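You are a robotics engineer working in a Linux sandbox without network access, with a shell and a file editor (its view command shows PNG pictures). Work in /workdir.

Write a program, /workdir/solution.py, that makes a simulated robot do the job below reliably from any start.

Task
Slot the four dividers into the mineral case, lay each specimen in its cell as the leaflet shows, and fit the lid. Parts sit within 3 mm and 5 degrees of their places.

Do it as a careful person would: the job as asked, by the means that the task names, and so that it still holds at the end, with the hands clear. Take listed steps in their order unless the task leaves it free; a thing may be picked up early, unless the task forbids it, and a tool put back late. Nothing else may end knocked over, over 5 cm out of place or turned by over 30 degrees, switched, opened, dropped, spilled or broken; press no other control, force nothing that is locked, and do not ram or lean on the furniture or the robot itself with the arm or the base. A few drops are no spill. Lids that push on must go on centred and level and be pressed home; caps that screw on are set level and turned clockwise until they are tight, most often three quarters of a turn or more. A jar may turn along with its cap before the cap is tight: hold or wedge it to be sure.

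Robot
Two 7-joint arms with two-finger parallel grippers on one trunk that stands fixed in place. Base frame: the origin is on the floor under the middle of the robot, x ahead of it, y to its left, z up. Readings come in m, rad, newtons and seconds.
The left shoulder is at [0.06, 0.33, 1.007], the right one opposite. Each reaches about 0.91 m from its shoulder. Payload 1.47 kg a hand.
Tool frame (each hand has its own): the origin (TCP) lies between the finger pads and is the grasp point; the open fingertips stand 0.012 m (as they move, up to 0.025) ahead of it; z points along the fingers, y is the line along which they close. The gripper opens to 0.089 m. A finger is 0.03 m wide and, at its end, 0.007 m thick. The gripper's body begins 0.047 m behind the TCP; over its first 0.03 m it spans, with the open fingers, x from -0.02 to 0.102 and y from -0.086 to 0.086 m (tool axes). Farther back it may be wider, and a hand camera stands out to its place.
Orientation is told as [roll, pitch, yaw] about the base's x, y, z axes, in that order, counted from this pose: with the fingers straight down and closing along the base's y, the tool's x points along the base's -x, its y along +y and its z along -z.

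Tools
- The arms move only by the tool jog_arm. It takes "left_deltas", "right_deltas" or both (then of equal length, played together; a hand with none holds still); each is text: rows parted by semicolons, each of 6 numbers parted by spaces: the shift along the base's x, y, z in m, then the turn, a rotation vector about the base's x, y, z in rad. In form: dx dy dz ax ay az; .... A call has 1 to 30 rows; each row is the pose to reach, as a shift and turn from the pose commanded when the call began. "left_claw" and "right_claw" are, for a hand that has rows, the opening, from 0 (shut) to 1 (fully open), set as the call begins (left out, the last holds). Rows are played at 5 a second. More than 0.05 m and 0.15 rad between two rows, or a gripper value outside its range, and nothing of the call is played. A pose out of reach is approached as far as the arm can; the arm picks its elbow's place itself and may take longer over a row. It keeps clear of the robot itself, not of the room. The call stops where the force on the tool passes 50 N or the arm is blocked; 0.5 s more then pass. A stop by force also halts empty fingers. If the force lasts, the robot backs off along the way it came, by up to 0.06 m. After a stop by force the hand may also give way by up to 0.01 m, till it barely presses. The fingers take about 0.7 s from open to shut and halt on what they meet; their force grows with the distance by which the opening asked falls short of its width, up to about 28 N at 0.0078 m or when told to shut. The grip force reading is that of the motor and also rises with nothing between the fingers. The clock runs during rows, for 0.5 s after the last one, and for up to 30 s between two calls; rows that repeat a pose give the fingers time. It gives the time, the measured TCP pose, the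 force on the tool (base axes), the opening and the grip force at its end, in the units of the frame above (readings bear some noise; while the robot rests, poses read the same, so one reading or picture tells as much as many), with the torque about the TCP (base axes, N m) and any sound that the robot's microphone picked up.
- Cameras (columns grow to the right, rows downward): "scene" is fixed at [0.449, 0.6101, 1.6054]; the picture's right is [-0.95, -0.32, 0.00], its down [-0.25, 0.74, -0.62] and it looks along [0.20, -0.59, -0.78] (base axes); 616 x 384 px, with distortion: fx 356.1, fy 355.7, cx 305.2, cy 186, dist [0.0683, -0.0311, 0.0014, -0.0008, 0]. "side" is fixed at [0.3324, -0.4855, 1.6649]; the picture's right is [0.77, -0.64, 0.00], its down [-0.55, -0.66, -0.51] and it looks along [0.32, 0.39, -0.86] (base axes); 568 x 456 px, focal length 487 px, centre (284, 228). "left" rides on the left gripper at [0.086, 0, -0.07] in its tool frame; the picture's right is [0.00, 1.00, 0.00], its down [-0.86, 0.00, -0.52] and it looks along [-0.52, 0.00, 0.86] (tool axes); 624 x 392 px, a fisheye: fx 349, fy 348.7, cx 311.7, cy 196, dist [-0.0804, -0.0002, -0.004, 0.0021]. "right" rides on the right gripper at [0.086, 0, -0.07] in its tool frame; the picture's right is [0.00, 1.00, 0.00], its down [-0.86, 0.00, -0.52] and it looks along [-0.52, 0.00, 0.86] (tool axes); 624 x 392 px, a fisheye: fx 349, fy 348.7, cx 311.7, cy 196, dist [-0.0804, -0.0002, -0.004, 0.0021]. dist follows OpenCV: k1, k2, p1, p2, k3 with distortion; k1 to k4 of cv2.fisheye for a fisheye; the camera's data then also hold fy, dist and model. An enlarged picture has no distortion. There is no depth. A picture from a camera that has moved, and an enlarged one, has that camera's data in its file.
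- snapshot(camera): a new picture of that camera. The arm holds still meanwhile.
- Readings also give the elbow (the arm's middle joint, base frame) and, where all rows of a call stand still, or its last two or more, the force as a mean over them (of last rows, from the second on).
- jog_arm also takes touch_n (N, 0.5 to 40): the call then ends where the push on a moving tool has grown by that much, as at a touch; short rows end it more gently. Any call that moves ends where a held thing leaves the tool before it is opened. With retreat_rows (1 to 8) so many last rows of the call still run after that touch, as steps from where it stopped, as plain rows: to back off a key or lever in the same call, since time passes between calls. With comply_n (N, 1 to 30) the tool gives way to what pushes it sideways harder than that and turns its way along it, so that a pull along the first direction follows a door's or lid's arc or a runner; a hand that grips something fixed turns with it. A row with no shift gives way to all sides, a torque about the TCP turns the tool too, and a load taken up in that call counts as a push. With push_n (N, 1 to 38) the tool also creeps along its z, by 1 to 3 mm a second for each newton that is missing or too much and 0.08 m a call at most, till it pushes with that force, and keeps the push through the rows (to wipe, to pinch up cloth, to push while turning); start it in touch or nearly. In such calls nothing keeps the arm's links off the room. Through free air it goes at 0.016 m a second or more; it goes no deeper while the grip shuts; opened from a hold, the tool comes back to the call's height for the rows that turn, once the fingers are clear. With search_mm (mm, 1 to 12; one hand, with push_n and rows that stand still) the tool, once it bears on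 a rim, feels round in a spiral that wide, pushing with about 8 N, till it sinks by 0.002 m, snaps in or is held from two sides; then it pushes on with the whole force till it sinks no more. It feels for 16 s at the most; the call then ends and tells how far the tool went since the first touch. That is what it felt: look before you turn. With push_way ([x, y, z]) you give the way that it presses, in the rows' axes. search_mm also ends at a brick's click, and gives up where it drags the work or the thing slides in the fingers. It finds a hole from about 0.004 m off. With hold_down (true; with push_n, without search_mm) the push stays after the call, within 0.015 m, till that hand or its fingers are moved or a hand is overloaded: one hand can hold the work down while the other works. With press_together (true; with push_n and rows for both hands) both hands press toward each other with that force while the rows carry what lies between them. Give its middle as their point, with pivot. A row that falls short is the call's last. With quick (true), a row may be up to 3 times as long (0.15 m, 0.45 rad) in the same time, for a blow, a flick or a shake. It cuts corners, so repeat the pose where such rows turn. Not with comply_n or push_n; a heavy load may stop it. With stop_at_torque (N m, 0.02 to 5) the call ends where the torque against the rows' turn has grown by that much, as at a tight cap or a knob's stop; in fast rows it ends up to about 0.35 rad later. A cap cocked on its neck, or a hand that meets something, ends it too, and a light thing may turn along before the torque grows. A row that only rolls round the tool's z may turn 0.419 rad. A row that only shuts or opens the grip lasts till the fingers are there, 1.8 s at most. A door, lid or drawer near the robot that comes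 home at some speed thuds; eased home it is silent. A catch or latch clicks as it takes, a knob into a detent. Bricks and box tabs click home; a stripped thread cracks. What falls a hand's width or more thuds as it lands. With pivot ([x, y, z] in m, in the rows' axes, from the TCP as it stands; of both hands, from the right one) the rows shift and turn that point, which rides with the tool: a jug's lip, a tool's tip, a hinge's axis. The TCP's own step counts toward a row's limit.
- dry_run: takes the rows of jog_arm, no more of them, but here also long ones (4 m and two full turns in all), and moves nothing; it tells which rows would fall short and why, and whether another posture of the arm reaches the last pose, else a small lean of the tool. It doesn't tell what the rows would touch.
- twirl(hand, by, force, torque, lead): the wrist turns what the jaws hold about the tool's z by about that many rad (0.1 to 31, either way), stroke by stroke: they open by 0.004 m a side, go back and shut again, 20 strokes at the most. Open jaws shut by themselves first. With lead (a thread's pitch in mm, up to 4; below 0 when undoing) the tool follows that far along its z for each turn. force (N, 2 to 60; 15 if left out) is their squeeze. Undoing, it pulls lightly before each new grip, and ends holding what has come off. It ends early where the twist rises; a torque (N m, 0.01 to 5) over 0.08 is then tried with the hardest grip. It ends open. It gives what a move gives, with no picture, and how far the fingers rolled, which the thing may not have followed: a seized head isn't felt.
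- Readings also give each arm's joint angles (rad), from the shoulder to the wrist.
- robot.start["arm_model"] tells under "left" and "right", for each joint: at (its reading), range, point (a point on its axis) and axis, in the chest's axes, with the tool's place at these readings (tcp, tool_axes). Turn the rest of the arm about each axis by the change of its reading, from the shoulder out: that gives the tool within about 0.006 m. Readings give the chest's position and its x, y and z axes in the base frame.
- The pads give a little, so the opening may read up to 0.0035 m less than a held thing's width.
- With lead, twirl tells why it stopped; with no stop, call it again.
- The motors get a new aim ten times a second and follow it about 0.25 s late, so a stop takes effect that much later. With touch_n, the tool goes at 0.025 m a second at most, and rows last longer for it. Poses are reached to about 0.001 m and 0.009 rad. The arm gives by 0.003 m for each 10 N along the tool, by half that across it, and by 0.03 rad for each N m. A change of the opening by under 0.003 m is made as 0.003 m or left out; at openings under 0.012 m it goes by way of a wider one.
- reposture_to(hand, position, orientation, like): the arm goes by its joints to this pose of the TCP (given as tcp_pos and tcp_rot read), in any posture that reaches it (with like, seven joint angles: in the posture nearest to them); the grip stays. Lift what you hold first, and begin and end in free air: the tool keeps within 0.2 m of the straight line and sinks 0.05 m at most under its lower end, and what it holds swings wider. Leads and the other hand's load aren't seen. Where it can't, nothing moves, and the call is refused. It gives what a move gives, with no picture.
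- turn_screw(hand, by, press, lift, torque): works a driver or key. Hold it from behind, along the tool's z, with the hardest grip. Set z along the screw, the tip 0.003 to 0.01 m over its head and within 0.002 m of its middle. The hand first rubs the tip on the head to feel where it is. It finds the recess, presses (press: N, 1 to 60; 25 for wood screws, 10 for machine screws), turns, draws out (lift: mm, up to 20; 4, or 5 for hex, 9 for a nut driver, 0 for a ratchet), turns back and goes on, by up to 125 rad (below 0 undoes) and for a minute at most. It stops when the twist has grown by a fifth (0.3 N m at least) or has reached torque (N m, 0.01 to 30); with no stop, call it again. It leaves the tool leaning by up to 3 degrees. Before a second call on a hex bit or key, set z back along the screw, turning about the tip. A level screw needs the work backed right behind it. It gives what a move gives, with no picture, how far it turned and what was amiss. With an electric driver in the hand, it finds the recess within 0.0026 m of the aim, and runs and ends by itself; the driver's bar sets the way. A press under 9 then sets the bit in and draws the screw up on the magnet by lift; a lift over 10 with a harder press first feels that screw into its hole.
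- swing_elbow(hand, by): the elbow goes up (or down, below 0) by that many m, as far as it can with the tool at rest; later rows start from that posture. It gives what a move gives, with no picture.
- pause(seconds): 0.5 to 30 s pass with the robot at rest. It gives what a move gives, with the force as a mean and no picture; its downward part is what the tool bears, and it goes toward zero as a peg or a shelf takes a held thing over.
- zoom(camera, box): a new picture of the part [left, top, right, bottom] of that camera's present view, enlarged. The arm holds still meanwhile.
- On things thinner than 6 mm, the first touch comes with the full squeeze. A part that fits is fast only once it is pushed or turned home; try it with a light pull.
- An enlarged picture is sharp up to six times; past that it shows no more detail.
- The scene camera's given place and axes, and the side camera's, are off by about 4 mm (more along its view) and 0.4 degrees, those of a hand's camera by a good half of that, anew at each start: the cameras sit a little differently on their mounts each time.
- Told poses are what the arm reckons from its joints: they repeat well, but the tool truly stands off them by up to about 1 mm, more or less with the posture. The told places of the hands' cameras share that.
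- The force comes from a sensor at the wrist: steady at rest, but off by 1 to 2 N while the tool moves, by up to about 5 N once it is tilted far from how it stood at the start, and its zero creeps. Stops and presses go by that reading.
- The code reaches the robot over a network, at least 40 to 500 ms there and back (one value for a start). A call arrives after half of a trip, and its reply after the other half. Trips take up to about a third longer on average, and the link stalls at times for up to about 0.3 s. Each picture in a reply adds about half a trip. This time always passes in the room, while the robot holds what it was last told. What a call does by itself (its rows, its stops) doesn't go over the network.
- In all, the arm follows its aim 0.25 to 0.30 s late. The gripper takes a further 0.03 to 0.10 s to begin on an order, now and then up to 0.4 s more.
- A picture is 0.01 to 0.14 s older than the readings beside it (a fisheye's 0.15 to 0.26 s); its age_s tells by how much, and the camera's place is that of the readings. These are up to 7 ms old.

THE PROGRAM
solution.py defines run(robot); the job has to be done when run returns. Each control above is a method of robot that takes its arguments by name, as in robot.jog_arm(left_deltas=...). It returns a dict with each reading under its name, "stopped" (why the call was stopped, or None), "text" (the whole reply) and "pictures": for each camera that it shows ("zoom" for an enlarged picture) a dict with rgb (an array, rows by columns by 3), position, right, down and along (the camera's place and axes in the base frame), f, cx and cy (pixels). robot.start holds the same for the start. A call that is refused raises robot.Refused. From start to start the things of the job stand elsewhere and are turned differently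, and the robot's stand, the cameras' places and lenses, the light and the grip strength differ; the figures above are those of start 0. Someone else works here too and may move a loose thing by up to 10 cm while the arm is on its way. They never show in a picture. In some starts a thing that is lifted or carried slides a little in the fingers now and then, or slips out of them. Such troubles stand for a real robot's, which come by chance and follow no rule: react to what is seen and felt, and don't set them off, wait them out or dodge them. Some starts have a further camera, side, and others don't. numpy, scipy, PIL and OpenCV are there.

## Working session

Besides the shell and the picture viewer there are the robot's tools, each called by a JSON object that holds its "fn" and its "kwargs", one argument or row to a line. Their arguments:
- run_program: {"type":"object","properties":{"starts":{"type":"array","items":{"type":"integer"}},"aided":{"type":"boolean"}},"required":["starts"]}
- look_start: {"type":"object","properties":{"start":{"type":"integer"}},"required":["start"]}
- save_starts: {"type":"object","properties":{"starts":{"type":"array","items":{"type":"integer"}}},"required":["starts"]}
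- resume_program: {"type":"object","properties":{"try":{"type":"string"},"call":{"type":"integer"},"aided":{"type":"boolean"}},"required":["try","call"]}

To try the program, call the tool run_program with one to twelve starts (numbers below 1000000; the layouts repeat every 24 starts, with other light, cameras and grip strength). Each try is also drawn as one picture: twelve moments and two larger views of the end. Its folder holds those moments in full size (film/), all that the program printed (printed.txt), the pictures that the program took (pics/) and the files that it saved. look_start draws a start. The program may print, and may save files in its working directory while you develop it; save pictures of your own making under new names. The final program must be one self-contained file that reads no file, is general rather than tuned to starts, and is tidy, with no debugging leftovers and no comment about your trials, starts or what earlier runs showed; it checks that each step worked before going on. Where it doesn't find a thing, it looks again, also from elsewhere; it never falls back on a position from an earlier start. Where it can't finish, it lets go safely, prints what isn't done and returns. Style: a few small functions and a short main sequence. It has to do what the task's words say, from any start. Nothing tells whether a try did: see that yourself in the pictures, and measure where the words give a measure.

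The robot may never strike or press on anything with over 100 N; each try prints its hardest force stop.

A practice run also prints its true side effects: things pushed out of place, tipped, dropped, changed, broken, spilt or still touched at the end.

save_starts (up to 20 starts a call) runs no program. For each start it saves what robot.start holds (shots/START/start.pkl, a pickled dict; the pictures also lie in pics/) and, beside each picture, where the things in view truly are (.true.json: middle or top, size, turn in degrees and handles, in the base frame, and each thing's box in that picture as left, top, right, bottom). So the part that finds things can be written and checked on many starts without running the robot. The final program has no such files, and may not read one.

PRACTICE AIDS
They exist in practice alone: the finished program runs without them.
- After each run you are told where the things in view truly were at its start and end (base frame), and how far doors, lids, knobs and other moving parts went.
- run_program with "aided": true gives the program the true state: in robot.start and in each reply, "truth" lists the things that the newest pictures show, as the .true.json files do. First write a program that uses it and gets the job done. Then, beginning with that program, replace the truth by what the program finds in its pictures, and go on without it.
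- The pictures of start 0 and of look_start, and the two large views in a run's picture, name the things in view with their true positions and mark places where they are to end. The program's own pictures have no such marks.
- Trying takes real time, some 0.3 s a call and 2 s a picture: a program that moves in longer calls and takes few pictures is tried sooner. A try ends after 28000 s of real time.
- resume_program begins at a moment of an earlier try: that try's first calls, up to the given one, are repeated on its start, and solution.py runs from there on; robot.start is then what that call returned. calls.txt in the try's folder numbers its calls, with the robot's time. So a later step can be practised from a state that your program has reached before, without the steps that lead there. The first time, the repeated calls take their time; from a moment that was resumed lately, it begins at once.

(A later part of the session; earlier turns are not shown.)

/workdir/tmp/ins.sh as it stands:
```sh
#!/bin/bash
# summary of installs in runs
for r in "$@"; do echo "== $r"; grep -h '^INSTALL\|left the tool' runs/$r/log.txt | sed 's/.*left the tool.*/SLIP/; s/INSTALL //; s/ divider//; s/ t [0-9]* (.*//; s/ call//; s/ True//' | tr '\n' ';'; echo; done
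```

{"fn": "run_program", "kwargs": {
  "starts": [12,13,14,15,17,18,19,20],
  "aided": true
}}

```text
start 12: the program ran to its end; ended at 1891 s after 627 calls; force stops 0; side effects: none; picture: runs/022_start12/film.png
truly, at the start (base frame, m): mineral case middle [0.675, -0.095, 0.767], turned -90.0 degrees; long divider middle [0.55, 0.17, 0.76], turned -90.0 degrees; short divider middle [0.77, -0.36, 0.76], turned -90.0 degrees; long divider middle [0.59, 0.17, 0.76], turned -90.0 degrees; short divider middle [0.81, -0.36, 0.76], turned -90.0 degrees; jasper specimen middle [0.607, -0.455, 0.759], turned 4.0 degrees; malachite specimen middle [0.571, -0.295, 0.759], turned -15.0 degrees; quartz specimen middle [0.686, -0.436, 0.759], turned -125.0 degrees; sodalite specimen middle [0.643, -0.357, 0.759], turned -69.0 degrees; sulphur specimen middle [0.708, -0.38, 0.759], turned 9.0 degrees; amethyst specimen middle [0.734, -0.497, 0.755], turned -64.0 degrees; rhodonite specimen middle [0.563, -0.36, 0.759], turned -104.0 degrees; obsidian specimen middle [0.701, -0.286, 0.759], turned -66.0 degrees; calcite specimen middle [0.676, -0.502, 0.751], turned -160.0 degrees; glazed case lid middle [0.73, 0.175, 0.764], turned -90.0 degrees; blue craft board middle [0.685, -0.095, 0.748], turned -90.0 degrees
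truly, at the end (base frame, m): mineral case middle [0.674, -0.096, 0.767], turned -89.0 degrees; long divider middle [0.705, -0.095, 0.768], turned -89.0 degrees; short divider middle [0.675, -0.13, 0.768], turned 1.0 degrees; long divider middle [0.645, -0.096, 0.768], turned -89.0 degrees; short divider middle [0.675, -0.062, 0.768], turned 0.0 degrees; jasper specimen middle [0.739, -0.027, 0.767], turned -90.0 degrees; malachite specimen middle [0.738, -0.095, 0.767], turned -90.0 degrees; quartz specimen middle [0.739, -0.163, 0.767], turned -89.0 degrees; sodalite specimen middle [0.677, -0.028, 0.767], turned -89.0 degrees; sulphur specimen middle [0.678, -0.097, 0.767], turned -88.0 degrees; amethyst specimen middle [0.678, -0.164, 0.767], turned -91.0 degrees; rhodonite specimen middle [0.618, -0.029, 0.767], turned -89.0 degrees; obsidian specimen middle [0.618, -0.097, 0.767], turned -89.0 degrees; calcite specimen middle [0.619, -0.165, 0.767], turned -89.0 degrees; glazed case lid middle [0.675, -0.096, 0.797], turned -89.0 degrees
The case is fitted, filled and closed.

start 13: the program ran to its end; ended at 1833 s after 663 calls; force stops 0; side effects: none; picture: runs/022_start13/film.png
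truly, at the start (base frame, m): mineral case middle [0.674, 0.055, 0.767], turned -90.0 degrees; long divider middle [0.55, 0.32, 0.76], turned -90.0 degrees; short divider middle [0.77, -0.21, 0.76], turned -90.0 degrees; long divider middle [0.59, 0.32, 0.76], turned -90.0 degrees; short divider middle [0.81, -0.21, 0.76], turned -90.0 degrees; jasper specimen middle [0.617, -0.253, 0.759], turned 57.0 degrees; malachite specimen middle [0.605, -0.151, 0.759], turned 165.0 degrees; quartz specimen middle [0.73, -0.265, 0.759], turned 139.0 degrees; sodalite specimen middle [0.699, -0.329, 0.759], turned -86.0 degrees; sulphur specimen middle [0.697, -0.149, 0.759], turned 126.0 degrees; amethyst specimen middle [0.563, -0.282, 0.759], turned -102.0 degrees; rhodonite specimen middle [0.563, -0.21, 0.759], turned -104.0 degrees; obsidian specimen middle [0.756, -0.354, 0.751], turned -115.0 degrees; calcite specimen middle [0.588, -0.354, 0.751], turned -22.0 degrees; glazed case lid middle [0.73, 0.325, 0.764], turned -90.0 degrees; blue craft board middle [0.685, 0.055, 0.748], turned -90.0 degrees
truly, at the end (base frame, m): mineral case middle [0.672, 0.055, 0.767], turned -89.0 degrees; long divider middle [0.643, 0.055, 0.768], turned -89.0 degrees; short divider middle [0.673, 0.021, 0.768], turned -179.0 degrees; long divider middle [0.703, 0.056, 0.768], turned -89.0 degrees; short divider middle [0.672, 0.09, 0.768], turned -179.0 degrees; jasper specimen middle [0.735, 0.125, 0.767], turned -90.0 degrees; malachite specimen middle [0.736, 0.057, 0.767], turned -90.0 degrees; quartz specimen middle [0.737, -0.012, 0.767], turned -89.0 degrees; sodalite specimen middle [0.675, 0.124, 0.767], turned -90.0 degrees; sulphur specimen middle [0.676, 0.055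, 0.767], turned -88.0 degrees; amethyst specimen middle [0.676, -0.012, 0.767], turned -89.0 degrees; rhodonite specimen middle [0.615, 0.123, 0.767], turned -90.0 degrees; obsidian specimen middle [0.614, 0.055, 0.767], turned -90.0 degrees; calcite specimen middle [0.616, -0.013, 0.767], turned -90.0 degrees; glazed case lid middle [0.672, 0.056, 0.797], turned -89.0 degrees
The case is fitted, filled and closed.

start 14: the program ran to its end; ended at 2212 s after 752 calls; force stops 0; side effects: none; picture: runs/022_start14/film.png
truly, at the start (base frame, m): mineral case middle [0.674, -0.045, 0.767], turned -90.0 degrees; long divider middle [0.55, 0.22, 0.76], turned -90.0 degrees; short divider middle [0.77, -0.31, 0.76], turned -90.0 degrees; long divider middle [0.59, 0.22, 0.76], turned -90.0 degrees; short divider middle [0.81, -0.31, 0.76], turned -90.0 degrees; jasper specimen middle [0.582, -0.45, 0.755], turned 111.0 degrees; malachite specimen middle [0.556, -0.322, 0.759], turned 51.0 degrees; quartz specimen middle [0.708, -0.284, 0.759], turned 43.0 degrees; sodalite specimen middle [0.781, -0.45, 0.751], turned 9.0 degrees; sulphur specimen middle [0.557, -0.393, 0.759], turned 16.0 degrees; amethyst specimen middle [0.731, -0.346, 0.759], turned -148.0 degrees; rhodonite specimen middle [0.623, -0.29, 0.759], turned -16.0 degrees; obsidian specimen middle [0.7, -0.454, 0.751], turned -87.0 degrees; calcite specimen middle [0.632, -0.366, 0.759], turned 124.0 degrees; glazed case lid middle [0.73, 0.225, 0.764], turned -90.0 degrees
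truly, at the end (base frame, m): mineral case middle [0.677, -0.046, 0.767], turned -90.0 degrees; long divider middle [0.648, -0.046, 0.768], turned -90.0 degrees; short divider middle [0.678, -0.08, 0.768], turned -180.0 degrees; long divider middle [0.708, -0.046, 0.768], turned -90.0 degrees; short divider middle [0.678, -0.012, 0.768], turned -180.0 degrees; jasper specimen middle [0.741, 0.022, 0.767], turned -89.0 degrees; malachite specimen middle [0.741, -0.045, 0.767], turned -89.0 degrees; quartz specimen middle [0.742, -0.113, 0.767], turned -89.0 degrees; sodalite specimen middle [0.681, 0.022, 0.767], turned -90.0 degrees; sulphur specimen middle [0.681, -0.047, 0.767], turned -88.0 degrees; amethyst specimen middle [0.682, -0.113, 0.767], turned -91.0 degrees; rhodonite specimen middle [0.621, 0.022, 0.767], turned -90.0 degrees; obsidian specimen middle [0.621, -0.045, 0.767], turned -88.0 degrees; calcite specimen middle [0.623, -0.114, 0.767], turned -90.0 degrees; glazed case lid middle [0.678, -0.046, 0.797], turned -90.0 degrees
The case is fitted, filled and closed.

start 15: the program ran to its end; ended at 1633 s after 627 calls; force stops 0; side effects: none; picture: runs/022_start15/film.png
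truly, at the start (base frame, m): mineral case middle [0.674, -0.145, 0.767], turned -90.0 degrees; long divider middle [0.55, 0.12, 0.76], turned -90.0 degrees; short divider middle [0.77, -0.41, 0.76], turned -90.0 degrees; long divider middle [0.59, 0.12, 0.76], turned -90.0 degrees; short divider middle [0.81, -0.41, 0.76], turned -90.0 degrees; jasper specimen middle [0.632, -0.483, 0.759], turned -85.0 degrees; malachite specimen middle [0.564, -0.335, 0.759], turned -63.0 degrees; quartz specimen middle [0.68, -0.553, 0.751], turned -65.0 degrees; sodalite specimen middle [0.718, -0.404, 0.759], turned 142.0 degrees; sulphur specimen middle [0.632, -0.336, 0.759], turned -113.0 degrees; amethyst specimen middle [0.578, -0.5, 0.759], turned 21.0 degrees; rhodonite specimen middle [0.574, -0.446, 0.759], turned -149.0 degrees; obsidian specimen middle [0.613, -0.553, 0.751], turned -168.0 degrees; calcite specimen middle [0.632, -0.41, 0.759], turned -107.0 degrees; glazed case lid middle [0.73, 0.125, 0.764], turned -90.0 degrees; blue craft board middle [0.685, -0.145, 0.748], turned -90.0 degrees
truly, at the end (base frame, m): mineral case middle [0.673, -0.149, 0.767], turned -90.0 degrees; long divider middle [0.644, -0.149, 0.768], turned -90.0 degrees; short divider middle [0.674, -0.182, 0.768], turned 0.0 degrees; long divider middle [0.703, -0.148, 0.768], turned -90.0 degrees; short divider middle [0.673, -0.114, 0.768], turned 0.0 degrees; jasper specimen middle [0.737, -0.08, 0.767], turned -90.0 degrees; malachite specimen middle [0.738, -0.149, 0.767], turned -93.0 degrees; quartz specimen middle [0.737, -0.217, 0.767], turned -90.0 degrees; sodalite specimen middle [0.676, -0.081, 0.767], turned -89.0 degrees; sulphur specimen middle [0.677, -0.149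, 0.767], turned -89.0 degrees; amethyst specimen middle [0.677, -0.216, 0.767], turned -89.0 degrees; rhodonite specimen middle [0.616, -0.082, 0.767], turned -90.0 degrees; obsidian specimen middle [0.615, -0.149, 0.767], turned -87.0 degrees; calcite specimen middle [0.617, -0.218, 0.767], turned -90.0 degrees; glazed case lid middle [0.674, -0.149, 0.797], turned -90.0 degrees
The case is fitted, filled and closed.

start 17: the program ran to its end; ended at 2079 s after 719 calls; force stops 0; side effects: none; picture: runs/022_start17/film.png
truly, at the start (base frame, m): mineral case middle [0.674, 0.055, 0.767], turned -90.0 degrees; long divider middle [0.55, 0.32, 0.76], turned -90.0 degrees; short divider middle [0.77, -0.21, 0.76], turned -90.0 degrees; long divider middle [0.59, 0.32, 0.76], turned -90.0 degrees; short divider middle [0.81, -0.21, 0.76], turned -90.0 degrees; jasper specimen middle [0.607, -0.348, 0.755], turned -117.0 degrees; malachite specimen middle [0.564, -0.135, 0.759], turned -63.0 degrees; quartz specimen middle [0.699, -0.18, 0.759], turned -115.0 degrees; sodalite specimen middle [0.678, -0.294, 0.759], turned -18.0 degrees; sulphur specimen middle [0.632, -0.135, 0.759], turned -113.0 degrees; amethyst specimen middle [0.563, -0.282, 0.759], turned -102.0 degrees; rhodonite specimen middle [0.563, -0.21, 0.759], turned -104.0 degrees; obsidian specimen middle [0.781, -0.347, 0.755], turned -174.0 degrees; calcite specimen middle [0.673, -0.237, 0.759], turned -70.0 degrees; glazed case lid middle [0.741, 0.373, 0.764], turned -88.0 degrees; blue craft board middle [0.685, 0.055, 0.748], turned -90.0 degrees
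truly, at the end (base frame, m): mineral case middle [0.673, 0.055, 0.767], turned -90.0 degrees; long divider middle [0.644, 0.055, 0.768], turned -90.0 degrees; short divider middle [0.674, 0.09, 0.768], turned 180.0 degrees; long divider middle [0.704, 0.056, 0.768], turned -90.0 degrees; short divider middle [0.674, 0.022, 0.768], turned 180.0 degrees; jasper specimen middle [0.737, 0.124, 0.767], turned -90.0 degrees; malachite specimen middle [0.736, 0.056, 0.767], turned -90.0 degrees; quartz specimen middle [0.737, -0.013, 0.767], turned -90.0 degrees; sodalite specimen middle [0.677, 0.123, 0.767], turned -90.0 degrees; sulphur specimen middle [0.677, 0.055, 0.767], turned -89.0 degrees; amethyst specimen middle [0.677, -0.012, 0.767], turned -91.0 degrees; rhodonite specimen middle [0.617, 0.123, 0.767], turned -91.0 degrees; obsidian specimen middle [0.616, 0.055, 0.767], turned -90.0 degrees; calcite specimen middle [0.617, -0.013, 0.767], turned -90.0 degrees; glazed case lid middle [0.673, 0.056, 0.797], turned -90.0 degrees
The case is fitted, filled and closed.

start 18: the program ran to its end; ended at 2004 s after 713 calls; force stops 0; side effects: none; picture: runs/022_start18/film.png
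truly, at the start (base frame, m): mineral case middle [0.674, 0.005, 0.767], turned -90.0 degrees; long divider middle [0.55, 0.27, 0.76], turned -90.0 degrees; short divider middle [0.77, -0.26, 0.76], turned -90.0 degrees; long divider middle [0.59, 0.27, 0.76], turned -90.0 degrees; short divider middle [0.81, -0.26, 0.76], turned -90.0 degrees; jasper specimen middle [0.734, -0.397, 0.755], turned 17.0 degrees; malachite specimen middle [0.564, -0.185, 0.759], turned -63.0 degrees; quartz specimen middle [0.701, -0.259, 0.759], turned -107.0 degrees; sodalite specimen middle [0.571, -0.358, 0.759], turned -154.0 degrees; sulphur specimen middle [0.66, -0.407, 0.751], turned 54.0 degrees; amethyst specimen middle [0.643, -0.341, 0.759], turned -139.0 degrees; rhodonite specimen middle [0.563, -0.26, 0.759], turned -104.0 degrees; obsidian specimen middle [0.642, -0.201, 0.759], turned 152.0 degrees; calcite specimen middle [0.632, -0.26, 0.759], turned -107.0 degrees; glazed case lid middle [0.73, 0.275, 0.764], turned -90.0 degrees
truly, at the end (base frame, m): mineral case middle [0.675, 0.005, 0.767], turned -90.0 degrees; long divider middle [0.706, 0.005, 0.768], turned -90.0 degrees; short divider middle [0.677, 0.038, 0.768], turned 180.0 degrees; long divider middle [0.646, 0.004, 0.768], turned -90.0 degrees; short divider middle [0.676, -0.03, 0.768], turned 180.0 degrees; jasper specimen middle [0.74, 0.072, 0.767], turned -90.0 degrees; malachite specimen middle [0.74, 0.005, 0.767], turned -90.0 degrees; quartz specimen middle [0.739, -0.064, 0.767], turned -91.0 degrees; sodalite specimen middle [0.68, 0.073, 0.767], turned -90.0 degrees; sulphur specimen middle [0.68, 0.004, 0.767], turned -89.0 degrees; amethyst specimen middle [0.679, -0.064,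 0.767], turned -90.0 degrees; rhodonite specimen middle [0.62, 0.072, 0.767], turned -90.0 degrees; obsidian specimen middle [0.619, 0.005, 0.767], turned -90.0 degrees; calcite specimen middle [0.619, -0.063, 0.767], turned -91.0 degrees; glazed case lid middle [0.676, 0.005, 0.797], turned -90.0 degrees
The case is fitted, filled and closed.

start 19: the program ran to its end; ended at 1874 s after 672 calls; force stops 0; side effects: none; picture: runs/022_start19/film.png
truly, at the start (base frame, m): mineral case middle [0.674, 0.005, 0.767], turned -90.0 degrees; long divider middle [0.55, 0.27, 0.76], turned -90.0 degrees; short divider middle [0.77, -0.26, 0.76], turned -90.0 degrees; long divider middle [0.59, 0.27, 0.76], turned -90.0 degrees; short divider middle [0.81, -0.26, 0.76], turned -90.0 degrees; jasper specimen middle [0.563, -0.261, 0.759], turned -72.0 degrees; malachite specimen middle [0.564, -0.185, 0.759], turned -63.0 degrees; quartz specimen middle [0.716, -0.287, 0.759], turned 53.0 degrees; sodalite specimen middle [0.684, -0.366, 0.759], turned -63.0 degrees; sulphur specimen middle [0.624, -0.2, 0.759], turned 140.0 degrees; amethyst specimen middle [0.6, -0.312, 0.759], turned 168.0 degrees; rhodonite specimen middle [0.563, -0.397, 0.755], turned 119.0 degrees; obsidian specimen middle [0.701, -0.186, 0.759], turned -66.0 degrees; calcite specimen middle [0.632, -0.26, 0.759], turned -107.0 degrees; glazed case lid middle [0.73, 0.275, 0.764], turned -90.0 degrees; blue craft board middle [0.685, 0.005, 0.748], turned -90.0 degrees
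truly, at the end (base frame, m): mineral case middle [0.672, 0.004, 0.767], turned -89.0 degrees; long divider middle [0.643, 0.004, 0.768], turned -89.0 degrees; short divider middle [0.674, -0.029, 0.768], turned -179.0 degrees; long divider middle [0.703, 0.005, 0.768], turned -89.0 degrees; short divider middle [0.673, 0.039, 0.768], turned -179.0 degrees; jasper specimen middle [0.735, 0.073, 0.767], turned -89.0 degrees; malachite specimen middle [0.738, 0.005, 0.767], turned -89.0 degrees; quartz specimen middle [0.737, -0.063, 0.767], turned -88.0 degrees; sodalite specimen middle [0.676, 0.072, 0.767], turned -90.0 degrees; sulphur specimen middle [0.677, 0.005, 0.767], turned -88.0 degrees; amethyst specimen middle [0.677, -0.063, 0.767], turned -90.0 degrees; rhodonite specimen middle [0.616, 0.071, 0.767], turned -89.0 degrees; obsidian specimen middle [0.616, 0.004, 0.767], turned -89.0 degrees; calcite specimen middle [0.617, -0.064, 0.767], turned -90.0 degrees; glazed case lid middle [0.673, 0.004, 0.797], turned -89.0 degrees
The case is fitted, filled and closed.

start 20: the program ran to its end; ended at 2449 s after 768 calls; force stops 0; side effects: none; picture: runs/022_start20/film.png
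truly, at the start (base frame, m): mineral case middle [0.675, 0.055, 0.767], turned -90.0 degrees; long divider middle [0.55, 0.32, 0.76], turned -90.0 degrees; short divider middle [0.77, -0.21, 0.76], turned -90.0 degrees; long divider middle [0.59, 0.32, 0.76], turned -90.0 degrees; short divider middle [0.81, -0.21, 0.76], turned -90.0 degrees; jasper specimen middle [0.625, -0.319, 0.759], turned -26.0 degrees; malachite specimen middle [0.742, -0.351, 0.754], turned 111.0 degrees; quartz specimen middle [0.701, -0.21, 0.759], turned -107.0 degrees; sodalite specimen middle [0.712, -0.263, 0.759], turned -91.0 degrees; sulphur specimen middle [0.632, -0.136, 0.759], turned -113.0 degrees; amethyst specimen middle [0.563, -0.283, 0.759], turned -102.0 degrees; rhodonite specimen middle [0.563, -0.21, 0.759], turned -104.0 degrees; obsidian specimen middle [0.695, -0.152, 0.759], turned -83.0 degrees; calcite specimen middle [0.647, -0.194, 0.759], turned 178.0 degrees; glazed case lid middle [0.752, 0.389, 0.764], turned 179.0 degrees; blue craft board middle [0.685, 0.055, 0.748], turned -90.0 degrees
truly, at the end (base frame, m): mineral case middle [0.672, 0.054, 0.767], turned -90.0 degrees; long divider middle [0.643, 0.054, 0.768], turned -90.0 degrees; short divider middle [0.673, 0.019, 0.768], turned 180.0 degrees; long divider middle [0.703, 0.054, 0.768], turned -90.0 degrees; short divider middle [0.673, 0.087, 0.768], turned 180.0 degrees; jasper specimen middle [0.736, 0.121, 0.767], turned -90.0 degrees; malachite specimen middle [0.735, 0.054, 0.767], turned -90.0 degrees; quartz specimen middle [0.735, -0.015, 0.767], turned -90.0 degrees; sodalite specimen middle [0.675, 0.121, 0.767], turned -90.0 degrees; sulphur specimen middle [0.676, 0.053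, 0.767], turned -89.0 degrees; amethyst specimen middle [0.675, -0.014, 0.767], turned -91.0 degrees; rhodonite specimen middle [0.615, 0.122, 0.767], turned -91.0 degrees; obsidian specimen middle [0.615, 0.053, 0.767], turned -90.0 degrees; calcite specimen middle [0.616, -0.014, 0.767], turned -90.0 degrees; glazed case lid middle [0.672, 0.054, 0.797], turned -90.0 degrees
The case is fitted, filled and closed.
```

```bash
cd /workdir && cp -r src old/src6 && tmp/ins.sh 022_start{12,13,14,15,17,18,19,20} | sed 's/ specimen//g' | cut -c1-700; for r in 12 13 14 15 17 18 19 20; do echo $r $(grep -c 'TAKE.*False' runs/022_start$r/log.txt) $(grep -c 'MEASURE.*False' runs/022_start$r/log.txt) $(grep -c 'SIGHT.*False' runs/022_start$r/log.txt) $(grep -c PUTDOWN runs/022_start$r/log.txt) $(grep -c RAKE runs/022_start$r/log.txt) rests $(grep -c 'ROUTE.*REST' runs/022_start$r/log.txt) taps $(grep -c 'feel 2N' runs/022_start$r/log.txt) sights $(grep -c '^SIGHT' runs/022_start$r/log.txt) short $(grep -v touch_n runs/022_start$r/log.txt | grep -c SHORT); done; df -h /workdir | tail -1
```

```text
== 022_start12
far long 77;near long 136;left short 167;right short 203;jasper 232;malachite 265;quartz 294;sodalite 324;sulphur 353;amethyst 382;rhodonite 412;obsidian 442;calcite 472;far long 481;near long 490;left short 498;right short 507;jasper 515;malachite 523;quartz 531;sodalite 539;sulphur 549;amethyst 558;rhodonite 567;obsidian 576;calcite 586;lid 625;
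== 022_start13
far long 77;near long 134;left short 168;right short 205;jasper 240;malachite 271;quartz 302;sodalite 354;sulphur 386;amethyst 414;rhodonite 460;obsidian 488;calcite 517;far long 526;near long 535;left short 544;right short 554;jasper 562;malachite 570;quartz 578;sodalite 587;sulphur 595;amethyst 603;rhodonite 611;obsidian 620;calcite 629;lid 660;
== 022_start14
far long 77;near long 181;left short 225;right short 261;jasper 312;malachite 367;quartz 396;sodalite 448;sulphur 481;amethyst 510;rhodonite 543;obsidian 573;calcite 604;far long 613;near long 622;left short 631;right short 640;jasper 648;malachite 656;quartz 665;sodalite 673;sulphur 681;amethyst 690;rhodonite 699;obsidian 708;calcite 717;lid 750;
== 022_start15
far long 99;near long 138;left short 173;right short 205;jasper 234;malachite 270;quartz 297;sodalite 328;sulphur 357;amethyst 388;rhodonite 418;obsidian 448;calcite 477;far long 486;near long 496;left short 505;right short 514;jasper 522;malachite 531;quartz 540;sodalite 548;sulphur 557;amethyst 566;rhodonite 575;obsidian 584;calcite 594;lid 625;
== 022_start17
far long 73;near long 111;left short 146;right short 183;jasper 235;malachite 312;quartz 342;sodalite 395;sulphur 430;amethyst 462;rhodonite 492;obsidian 541;calcite 571;far long 580;near long 589;left short 598;right short 608;jasper 616;malachite 624;quartz 632;sodalite 640;sulphur 649;amethyst 658;rhodonite 667;obsidian 676;calcite 685;lid 716;
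== 022_start18
far long 74;near long 111;left short 147;right short 185;jasper 252;malachite 283;quartz 311;sodalite 341;sulphur 373;amethyst 476;rhodonite 505;obsidian 533;calcite 565;far long 574;near long 583;left short 592;right short 602;jasper 610;malachite 618;quartz 626;sodalite 634;sulphur 643;amethyst 652;rhodonite 660;obsidian 669;calcite 678;lid 712;
== 022_start19
far long 98;near long 134;left short 172;right short 209;jasper 259;malachite 292;quartz 328;sodalite 357;sulphur 386;amethyst 415;rhodonite 444;obsidian 494;calcite 523;far long 532;near long 541;left short 550;right short 560;jasper 568;malachite 576;quartz 584;sodalite 592;sulphur 601;amethyst 610;rhodonite 619;obsidian 628;calcite 637;lid 670;
== 022_start20
far long 74;near long 110;left short 147;right short 185;jasper 236;malachite 288;quartz 317;sodalite 368;sulphur 400;amethyst 430;rhodonite 460;obsidian 489;calcite 518;far long 527;near long 536;left short 545;right short 555;jasper 563;malachite 571;quartz 579;sodalite 587;sulphur 596;amethyst 605;rhodonite 613;obsidian 622;calcite 631;lid 766;
12 0 0 0 0 0 rests 0 taps 28 sights 15 short 1
13 0 0 0 0 0 rests 2 taps 23 sights 15 short 1
14 0 0 0 0 0 rests 3 taps 45 sights 17 short 0
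15 0 0 0 0 0 rests 0 taps 24 sights 15 short 1
17 1 0 0 0 0 rests 4 taps 18 sights 14 short 2
18 1 0 0 0 0 rests 4 taps 19 sights 15 short 0
19 0 0 0 0 0 rests 2 taps 28 sights 15 short 0
20 0 0 5 5 0 rests 3 taps 22 sights 19 short 1
/dev/vda        252G  8.7G   73G  11% /
```

View /workdir/runs/022_start20/film.png

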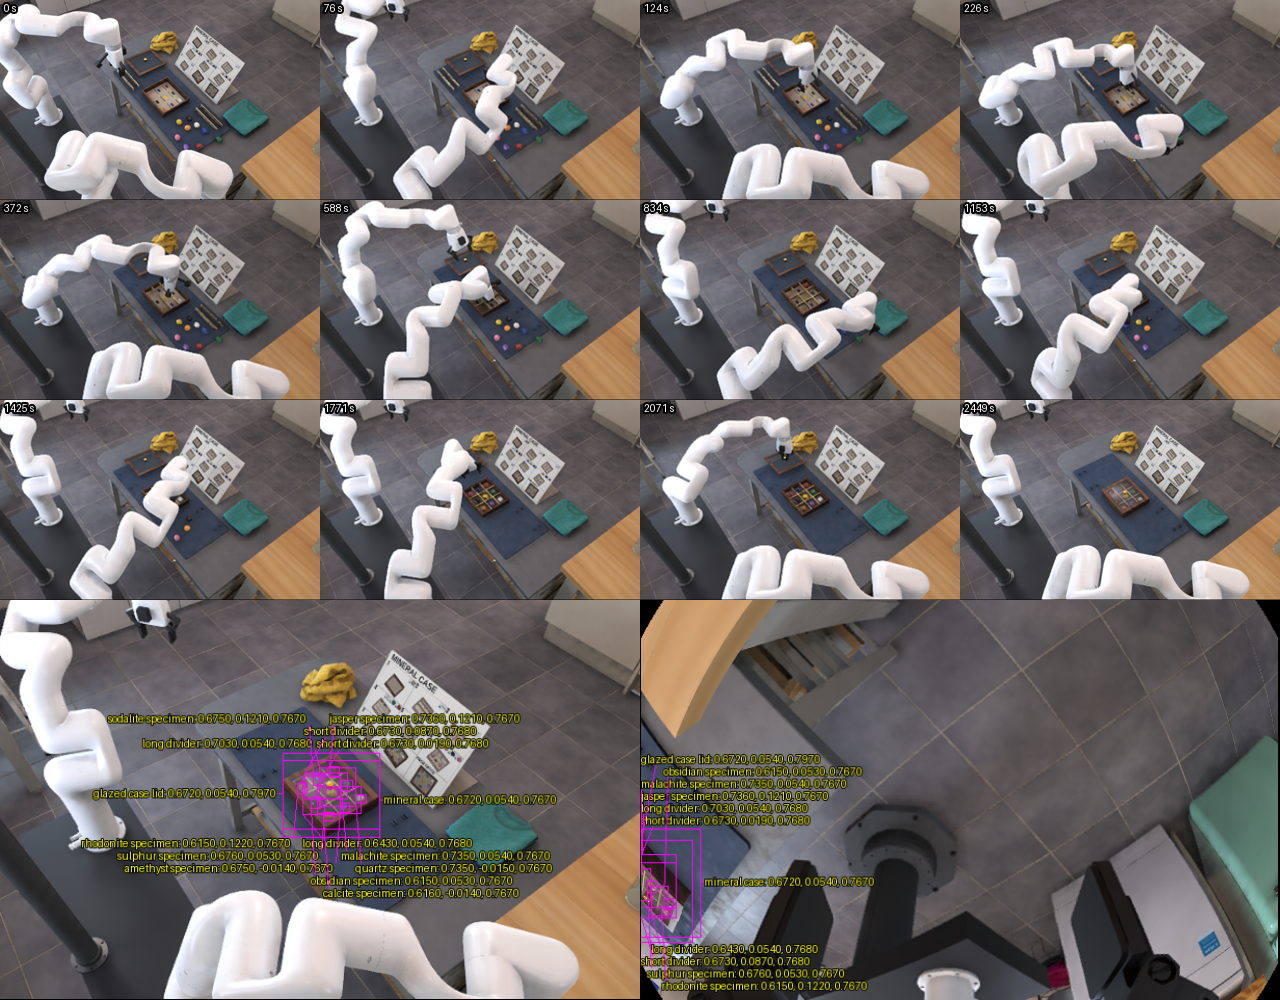

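```bash
cd /workdir && grep -h -i "thud\|slip\|slid\|sound\|click" runs/022_*/log.txt | cut -c1-60,200-420 | head -20; echo; awk '/INSTALL calcite/{n++} n==2' runs/022_start20/log.txt | grep -v '^   c[0-9]* t' | cut -c1-190 | head -70
```

```text
INSTALL calcite True call 631 t 1998 (2s)
   c635 look 250 meas_lid
   c637 look 251 meas_lid
   c639 look 252 meas_lid
  best lid [749.5 388.5 759.7] yaw -91.0 tilt 3.3 support 0.79 d [-0.5 -1.5 -1.3] [-2.7  1.8 -1. ] (0s)
  best lid [749.5 388.5 759.7] yaw -91.0 tilt 3.3 support 0.79 d [ 0. -0. -0.] [-0.  0.  0.] (0s)
MEASURE lid True [749.5 388.5 759.7] yaw -91.0 tilt 3.3 TRUE [0.751, 0.388, 0.764] yaw 269.0 tilt 3  (1s)
ROUTE lid left seat cost 0.4 w 21.5+24.0 take [ 0.66 -0.02 -0.04] hold [-0.9   0.01 -0.01] (2s)
   c641 look 253 take_lid
  refine lid [750.  387.7 759.7] yaw -91.0 tilt 3.1 support 0.77 d [ 0.5 -0.8 -0.1] [ 0.2 -0.  -0. ] (0s)
  feel 3N left 0.8 (0s)
TAKE lid True width 21.6 (21.5) (0s)
  aim off [ 0.  0. -0.] gap 10.0 (0s)
   c646 look 254 sight
   c647 look 255 sight
  refine case [672.4  54.9 747.8] yaw 0.0 tilt 0.0 support 0.72 d [-0.   1.2 -0.2] [ 0. -0. -0.] (0s)
  best lid [672.1  53.9 816.6] yaw -179.6 tilt 0.5 support 0.49 d [-0.4 -0.9  1.3] [-0.1 -0.3  0. ] (0s)
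SIGHT lid False [672.5  54.8 815.3] yaw -179.6 tilt 0.2 TRUE [0.673, 0.053, 0.82] yaw 180.0 tilt 0 (0s)
  aim off [ 0. -0. -0.] gap 10.0 (0s)
  feel 2N left 3.1 (0s)
PUTDOWN (1s)
CARRY lid off [ -77.5 -333.5  -34.2] mm [ 0.7 -3.5 89. ] deg (1s)
   c656 look 256 meas_lid
   c658 look 257 meas_lid
   c660 look 258 meas_lid
  best lid [749.6 389.2 759.5] yaw -91.0 tilt 3.3 support 0.77 d [-0.1  0.7 -0.3] [-0.1 -0.  -0.1] (0s)
  best lid [749.6 389.2 759.5] yaw -91.0 tilt 3.3 support 0.77 d [ 0.  0. -0.] [ 0.  0. -0.] (0s)
MEASURE lid True [749.6 389.2 759.5] yaw -91.0 tilt 3.3 TRUE [0.75, 0.388, 0.764] yaw 269.0 tilt 3  (1s)
ROUTE lid left seat cost 0.4 w 21.5+24.0 take [ 0.62 -0.02 -0.04] hold [-0.93  0.01 -0.01] (2s)
   c662 look 259 take_lid
  refine lid [749.8 388.4 759.7] yaw -91.1 tilt 3.2 support 0.76 d [ 0.2 -0.8  0.1] [ 0.1 -0.  -0.1] (0s)
  feel 3N left 0.6 (0s)
TAKE lid True width 22.0 (21.5) (0s)
  aim off [ 0. -0.  0.] gap 10.0 (0s)
   c667 look 260 sight
   c668 look 261 sight
  refine case [672.6  54.8 747.7] yaw 0.0 tilt 0.0 support 0.74 d [ 0.2 -0.1 -0.3] [ 0. -0. -0.] (0s)
  best lid [672.3  54.9 816.5] yaw -179.4 tilt 0.6 support 0.51 d [-0.6  0.2  0.7] [-0.1 -0.5  0.3] (0s)
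SIGHT lid False [673.   54.7 815.8] yaw -179.6 tilt 0.1 TRUE [0.673, 0.054, 0.82] yaw 181.0 tilt 0 (0s)
  aim off [ 0. -0. -0.] gap 10.0 (0s)
  feel 2N left 3.2 (0s)
PUTDOWN (1s)
CARRY lid off [ -77.5 -334.5  -34.3] mm [ 0.8 -3.5 89.3] deg (1s)
   c677 look 262 meas_lid
   c679 look 263 meas_lid
   c681 look 264 meas_lid
  best lid [749.7 390.2 759.7] yaw -90.5 tilt 3.3 support 0.75 d [-0.3  0.9  0.1] [0.  0.2 0.2] (0s)
  best lid [749.7 390.2 759.7] yaw -90.5 tilt 3.3 support 0.75 d [-0. -0.  0.] [ 0. -0.  0.] (0s)
MEASURE lid True [749.7 390.2 759.7] yaw -90.5 tilt 3.3 TRUE [0.751, 0.389, 0.764] yaw 269.0 tilt 3  (1s)
ROUTE lid left seat cost 0.4 w 21.5+24.0 take [ 0.62 -0.02 -0.04] hold [-0.94  0.01 -0.01] (2s)
   c683 look 265 take_lid
  refine lid [750.  389.2 759.7] yaw -90.6 tilt 3.1 support 0.76 d [ 0.3 -1.   0. ] [ 0.2 -0.1 -0.1] (0s)
  feel 3N left 0.2 (0s)
TAKE lid True width 22.0 (21.5) (0s)
  aim off [0. 0. 0.] gap 10.0 (0s)
   c688 look 266 sight
   c689 look 267 sight
  refine case [672.4  54.6 747.6] yaw 0.0 tilt 0.0 support 0.77 d [-0.2 -0.1 -0.4] [ 0. -0.  0.] (0s)
  best lid [672.1  54.7 816.6] yaw -179.7 tilt 0.3 support 0.51 d [-0.3 -0.1  0.7] [-0.4 -0.1  0.1] (0s)
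SIGHT lid False [672.3  54.9 815.9] yaw -179.9 tilt 0.2 TRUE [0.673, 0.054, 0.82] yaw 180.0 tilt 0 (0s)
  aim off [-0. -0. -0.] gap 10.0 (0s)
  feel 2N left 3.1 (0s)
PUTDOWN (1s)
CARRY lid off [ -77.3 -335.6  -34.2] mm [ 0.5 -3.7 89.7] deg (1s)
   c698 look 268 meas_lid
   c700 look 269 meas_lid
   c702 look 270 meas_lid
  best lid [749.4 391.  759.8] yaw -90.3 tilt 3.3 support 0.76 d [-0.   0.7 -0. ] [-0.1 -0.1  0. ] (0s)
  best lid [749.4 391.  759.8] yaw -90.3 tilt 3.3 support 0.77 d [0. 0. 0.] [0. 0. 0.] (0s)
MEASURE lid True [749.4 391.  759.8] yaw -90.3 tilt 3.3 TRUE [0.75, 0.39, 0.764] yaw 270.0 tilt 3  (1s)
```

```bash
cd /workdir && for r in 12 13 15 17 20; do grep -v touch_n runs/022_start$r/log.txt | grep -B2 -A2 SHORT | cut -c1-330; echo; done; grep -B12 'TAKE.*False' runs/022_start1[78]/log.txt | cut -c17-260
```

```text
  feel 15N left 8.1 (0s)
   c614 t1853 l 2 [ 0.675  -0.0957  0.8238] [-0.58  0.15 -0.11] err [0. 0. 0.] [ 1.  2. -0.] F [1.3, -0.6, 1.4] w 0.0335 0.1 q [ 0.7  1.1 -0.2  0.9  0.2  1.  -0. ]   
   c615 t1856 l 10 [ 0.6674 -0.0905  0.8729] [-0.58  0.15 -0.11] err [ 0.4  0.6 -8.1] [1. 1. 2.] F [1.3, -0.6, 1.3] w 0.0341 0.0 q [ 0.7  1.  -0.2  0.9  0.2  1.1 -0. ]  SHORT 
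CARRY lid off [-0.1 -0.2  0.1] mm [-0.  -0.2 -0. ] deg (1s)
   c617 t1866 l 35 [ 0.6438 -0.0413  0.9419] [-2.66 -0.08 -0.5 ] err [-0.9  0.  -0.4] [-0.  3.  1.] F [1.5, -0.8, 1.3] w 0.0883 0.0 q [ 0.2  0.7  0.4  1.2  0.3  1.1 -2.3]   

  feel 15N left 7.7 (0s)
   c651 t1798 l 2 [0.6726 0.0556 0.8204] [ 1.3  -0.01 -0.  ] err [-0.1  0.   0.1] [-0.  0. -0.] F [-1.7, 1.0, -0.7] w 0.0336 0.1 q [ 0.   1.   0.7  1.2 -0.6  1.2  2. ]   
   c652 t1801 l 10 [0.6729 0.0557 0.8704] [ 1.3  -0.01 -0.  ] err [ 0.   1.2 -6.8] [ 0. -0.  1.] F [-1.7, 1.2, -1.1] w 0.0336 0.1 q [ 0.   0.9  0.7  1.1 -0.5  1.3  2. ]  SHORT 
CARRY lid off [-0.  -0.6 -0.3] mm [-0.1  0.  -0.2] deg (1s)
   c653 t1806 l 16 [0.6992 0.0779 0.9506] [ 0.39  0.12 -0.02] err [-0.1 -0.4 -0.6] [ 0. -0. -2.] F [-1.9, 1.1, -1.1] w 0.0884 0.0 q [-0.1  0.9  0.8  1.1 -0.7  1.3  1.1]   

  feel 15N left 7.9 (0s)
   c615 t1602 l 2 [ 0.6693 -0.1449  0.8228] [-0.67  0.25 -0.21] err [0. 0. 0.] [ 0. -0.  0.] F [0.1, 0.3, 0.4] w 0.0339 0.0 q [ 0.5  1.1  0.3  1.  -0.3  0.8  0.1]   
   c616 t1604 l 10 [ 0.6569 -0.1345  0.8701] [-0.67  0.25 -0.21] err [-0.2  0.2 -8.4] [3. 3. 8.] F [0.5, 0.2, 0.4] w 0.0339 0.1 q [ 0.5  0.9  0.3  1.1 -0.3  0.8  0.1]  SHORT 
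CARRY lid off [ 0.2 -0.6 -0.1] mm [-0.2 -0.1 -0.2] deg (1s)
   c617 t1608 l 12 [ 0.6957 -0.0993  0.945 ] [-0.19  0.17 -0.38] err [0.  0.2 0.1] [-1.  2. -1.] F [0.2, 0.3, 0.3] w 0.0887 0.0 q [ 0.4  0.9  0.4  0.9 -0.1  1.   0.4]   

   c248 t778 l 2 [ 0.552  -0.1335  0.8213] [ 1.1   0.13 -0.04] err [-0.9  0.5 -0.7] [-2. -1.  3.] F [-0.2, 0.6, 0.0] w 0.0429 0.0 q [ 0.5  0.8  0.4  1.4 -0.5  0.9  2.1]   
  feel 3N left 0.2 (0s)
   c250 t782 l 2 [ 0.5571 -0.1349  0.7816] [ 1.1   0.13 -0.04] err [ 1.4 -1.8  8. ] [ -9. -11.   2.] F [-0.8, 1.0, 8.9] w 0.0273 26.8 q [ 0.5  0.9  0.4  1.3 -0.5  0.9  2.1]  SHORT 
   c251 t785 l 2 [ 0.5585 -0.1367  0.7896] [ 1.1   0.14 -0.04] err [ 0.1 -0.1 -0.1] [ 0.  0. -0.] F [0.5, 0.7, 0.0] w 0.0432 0.1 q [ 0.5  0.9  0.4  1.3 -0.5  0.9  2.1]   
   c252 t788 l 10 [ 0.5514 -0.1345  0.839 ] [ 1.1   0.14 -0.04] err [-1.2  1.9 -8. ] [ 9. 10. -2.] F [0.2, -0.2, -0.2] w 0.0432 0.1 q [ 0.5  0.8  0.4  1.4 -0.5  0.9  2.1]  SHORT 
TAKE malachite False width 43.2 (34.9) (0s)
   c254 t797 l 36 [0.48 0.71 1.03] [0.7 0.  0. ] err [-0.2 -0.1 -0.3] [ 2. -2.  2.] F [0.4, 0.0, -0.3] w 0.0432 0.0 q [-0.7  0.3 -0.1  1.5  0.   1.4 -0. ]   

  feel 15N left 8.0 (0s)
   c757 t2417 l 2 [0.673  0.0539 0.8211] [1.98 0.   0.01] err [-0.1  0.2  0.1] [ 1.  0. -0.] F [-0.6, -0.3, -1.2] w 0.0335 0.1 q [ 0.2  0.9  0.4  1.2 -0.3  1.1  2.6]   
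   c758 t2420 l 10 [0.6728 0.0535 0.8711] [1.98 0.   0.01] err [-1.1 -0.7 -8.2] [ 1.  0. -0.] F [-0.7, -0.8, -1.1] w 0.0335 0.1 q [ 0.2  0.8  0.4  1.1 -0.3  1.2  2.5]  SHORT 
CARRY lid off [ 0.8  0.1 -0.1] mm [-0.  -0.1 -0. ] deg (1s)
   c759 t2424 l 9 [0.6276 0.0561 0.9474] [2.1  0.14 0.26] err [ 0.2 -0.1 -0.4] [-2.  3.  3.] F [-0.1, -0.2, -0.9] w 0.0884 0.1 q [ 0.4  0.6  0.3  1.3 -0.4  1.3  2.8]   

/log.txt-MEASURE malachite True [ 560.8 -134.9  759.4] yaw 26.9 tilt 0.3 TRUE [0.561, -0.135, 0.759] yaw 27.0 tilt 0  (3s)
/log.txt-ROUTE malachite left seat cost 4.7 w 34.9+8.4 take [ 1.1   0.13 -0.04] hold [ 0.63  0.09 -0.09] (12s)
/log.txt-   c243 t766 r 25 [ 0.48 -0.71  1.03] [-0.7  0.   0. ] err [ 0.2 -0.1 -0.4] [ 0. -3. -2.] F [0.8, -0.5, -2.0] w 0.0888 0.0 q [-0.   0.4 -0.9  1.5  0.3  1.4 -0.3]   
/log.txt-   c246 t776 l 35 [ 0.5508 -0.1352  0.8313] [ 1.1   0.13 -0.04] err [-0.5  0.1  0.2] [ 0.  4. -5.] F [0.0, 0.3, -0.2] w 0.0429 0.0 q [ 0.5  0.8  0.5  1.4 -0.5  1.   2.1]   
/log.txt-   c247 look 84 take_malachit
/log.txt-  refine malachite [ 560.8 -132.7  759.3] yaw 27.1 tilt 0.4 support 0.80 d [ 0.   2.2 -0.1] [ 0.1 -0.1  0.2] (0s)
/log.txt-   c248 t778 l 2 [ 0.552  -0.1335  0.8213] [ 1.1   0.13 -0.04] err [-0.9  0.5 -0.7] [-2. -1.  3.] F [-0.2, 0.6, 0.0] w 0.0429 0.0 q [ 0.5  0.8  0.4  1.4 -0.5  0.9  2.1]   
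/log.txt-   c249 t781 l 15 [ 0.5572 -0.1349  0.7816] [ 1.1   0.13 -0.04] err [-0.2  0.  -0. ] [-2. -1.  3.] F [0.2, 0.4, 0.0] w 0.0429 0.0 q [ 0.5  0.9  0.4  1.3 -0.5  0.9  2.1] {'touch_n': 3.0}  
/log.txt-  feel 3N left 0.2 (0s)
/log.txt-   c250 t782 l 2 [ 0.5571 -0.1349  0.7816] [ 1.1   0.13 -0.04] err [ 1.4 -1.8  8. ] [ -9. -11.   2.] F [-0.8, 1.0, 8.9] w 0.0273 26.8 q [ 0.5  0.9  0.4  1.3 -0.5  0.9  2.1]  SHORT 
/log.txt-   c251 t785 l 2 [ 0.5585 -0.1367  0.7896] [ 1.1   0.14 -0.04] err [ 0.1 -0.1 -0.1] [ 0.  0. -0.] F [0.5, 0.7, 0.0] w 0.0432 0.1 q [ 0.5  0.9  0.4  1.3 -0.5  0.9  2.1]   
/log.txt-   c252 t788 l 10 [ 0.5514 -0.1345  0.839 ] [ 1.1   0.14 -0.04] err [-1.2  1.9 -8. ] [ 9. 10. -2.] F [0.2, -0.2, -0.2] w 0.0432 0.1 q [ 0.5  0.8  0.4  1.4 -0.5  0.9  2.1]  SHORT 
/log.txt:TAKE malachite False width 43.2 (34.9) (0s)

/log.txt-MEASURE amethyst True [677.5 -62.4 767.4] yaw -8.2 tilt 0.6 TRUE [0.678, -0.062, 0.767] yaw -8.0 tilt 0 off [-0.6  0.5  0.4] mm [ 0.  -0.6 -8.2] deg (1s)
/log.txt-ROUTE amethyst right REST [ 0.555 -0.164  0.759] cost 6.6 w 36.3+3.0 take [-0.59 -0.03  0.07] hold [-0.45 -0.05  0.06] (17s)
/log.txt-   c404 t1218 r 44 [ 0.6786 -0.0665  0.8398] [-0.59 -0.03  0.07] err [ 0.1  0.1 -0.1] [ 4. -2.  0.] F [-0.2, 0.6, 0.5] w 0.0388 0.1 q [ 0.3  0.8  0.1  1.2 -0.   1.1  1. ]   
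/log.txt-   c405 look 145 take_amethyst
/log.txt-  refine amethyst [677.5 -62.2 767.2] yaw -8.2 tilt 0.7 support 0.72 d [-0.1  0.2 -0.2] [ 0.1 -0.1  0. ] (0s)
/log.txt-   c406 t1219 r 2 [ 0.6782 -0.0657  0.8297] [-0.59 -0.03  0.07] err [-0.3 -0.   0.5] [ 2. -2. -0.] F [-0.5, 0.2, 0.9] w 0.0388 0.0 q [ 0.3  0.9  0.1  1.2 -0.   1.1  1. ]   
/log.txt-   c407 t1222 r 15 [ 0.6771 -0.0629  0.7898] [-0.59 -0.03  0.07] err [ 1.4 -1.  13.4] [ 2. -2. -0.] F [-0.4, 0.2, 0.9] w 0.0388 0.2 q [ 0.3  0.9  0.1  1.2 -0.   1.   1. ] {'touch_n': 3.0} SHORT ["stopped in row 12 (right hand): the for
/log.txt-  feel 3N left 13.5 (0s)
/log.txt-   c408 t1223 r 13 [ 0.6771 -0.0629  0.7898] [-0.59 -0.03  0.07] err [ 1.3 -0.9 13.3] [ 2. -2. -0.] F [-0.3, -0.3, 1.4] w 0.0388 0.1 q [ 0.3  0.9  0.1  1.2 -0.   1.   1. ] {'touch_n': 3.0} SHORT ["stopped in row 4 (right hand): the for
/log.txt-  feel 3N left 13.4 (0s)
/log.txt-   c409 t1224 r 2 [ 0.6778 -0.0638  0.8028] [-0.59 -0.03  0.07] err [0.6 0.  0.4] [ 1. -1. -0.] F [-0.2, -0.4, 1.5] w 0.0388 0.1 q [ 0.3  0.9  0.1  1.2 -0.   1.   1. ]   
/log.txt-   c410 t1227 r 10 [ 0.6793 -0.0673  0.8528] [-0.59 -0.03  0.07] err [-0.4  0.   0.3] [ 1. -1. -0.] F [-0.5, 0.2, 0.6] w 0.0388 0.0 q [ 0.3  0.8  0.1  1.2 -0.   1.2  1. ]   
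/log.txt:TAKE amethyst False width 38.8 (36.3) (0s)
```

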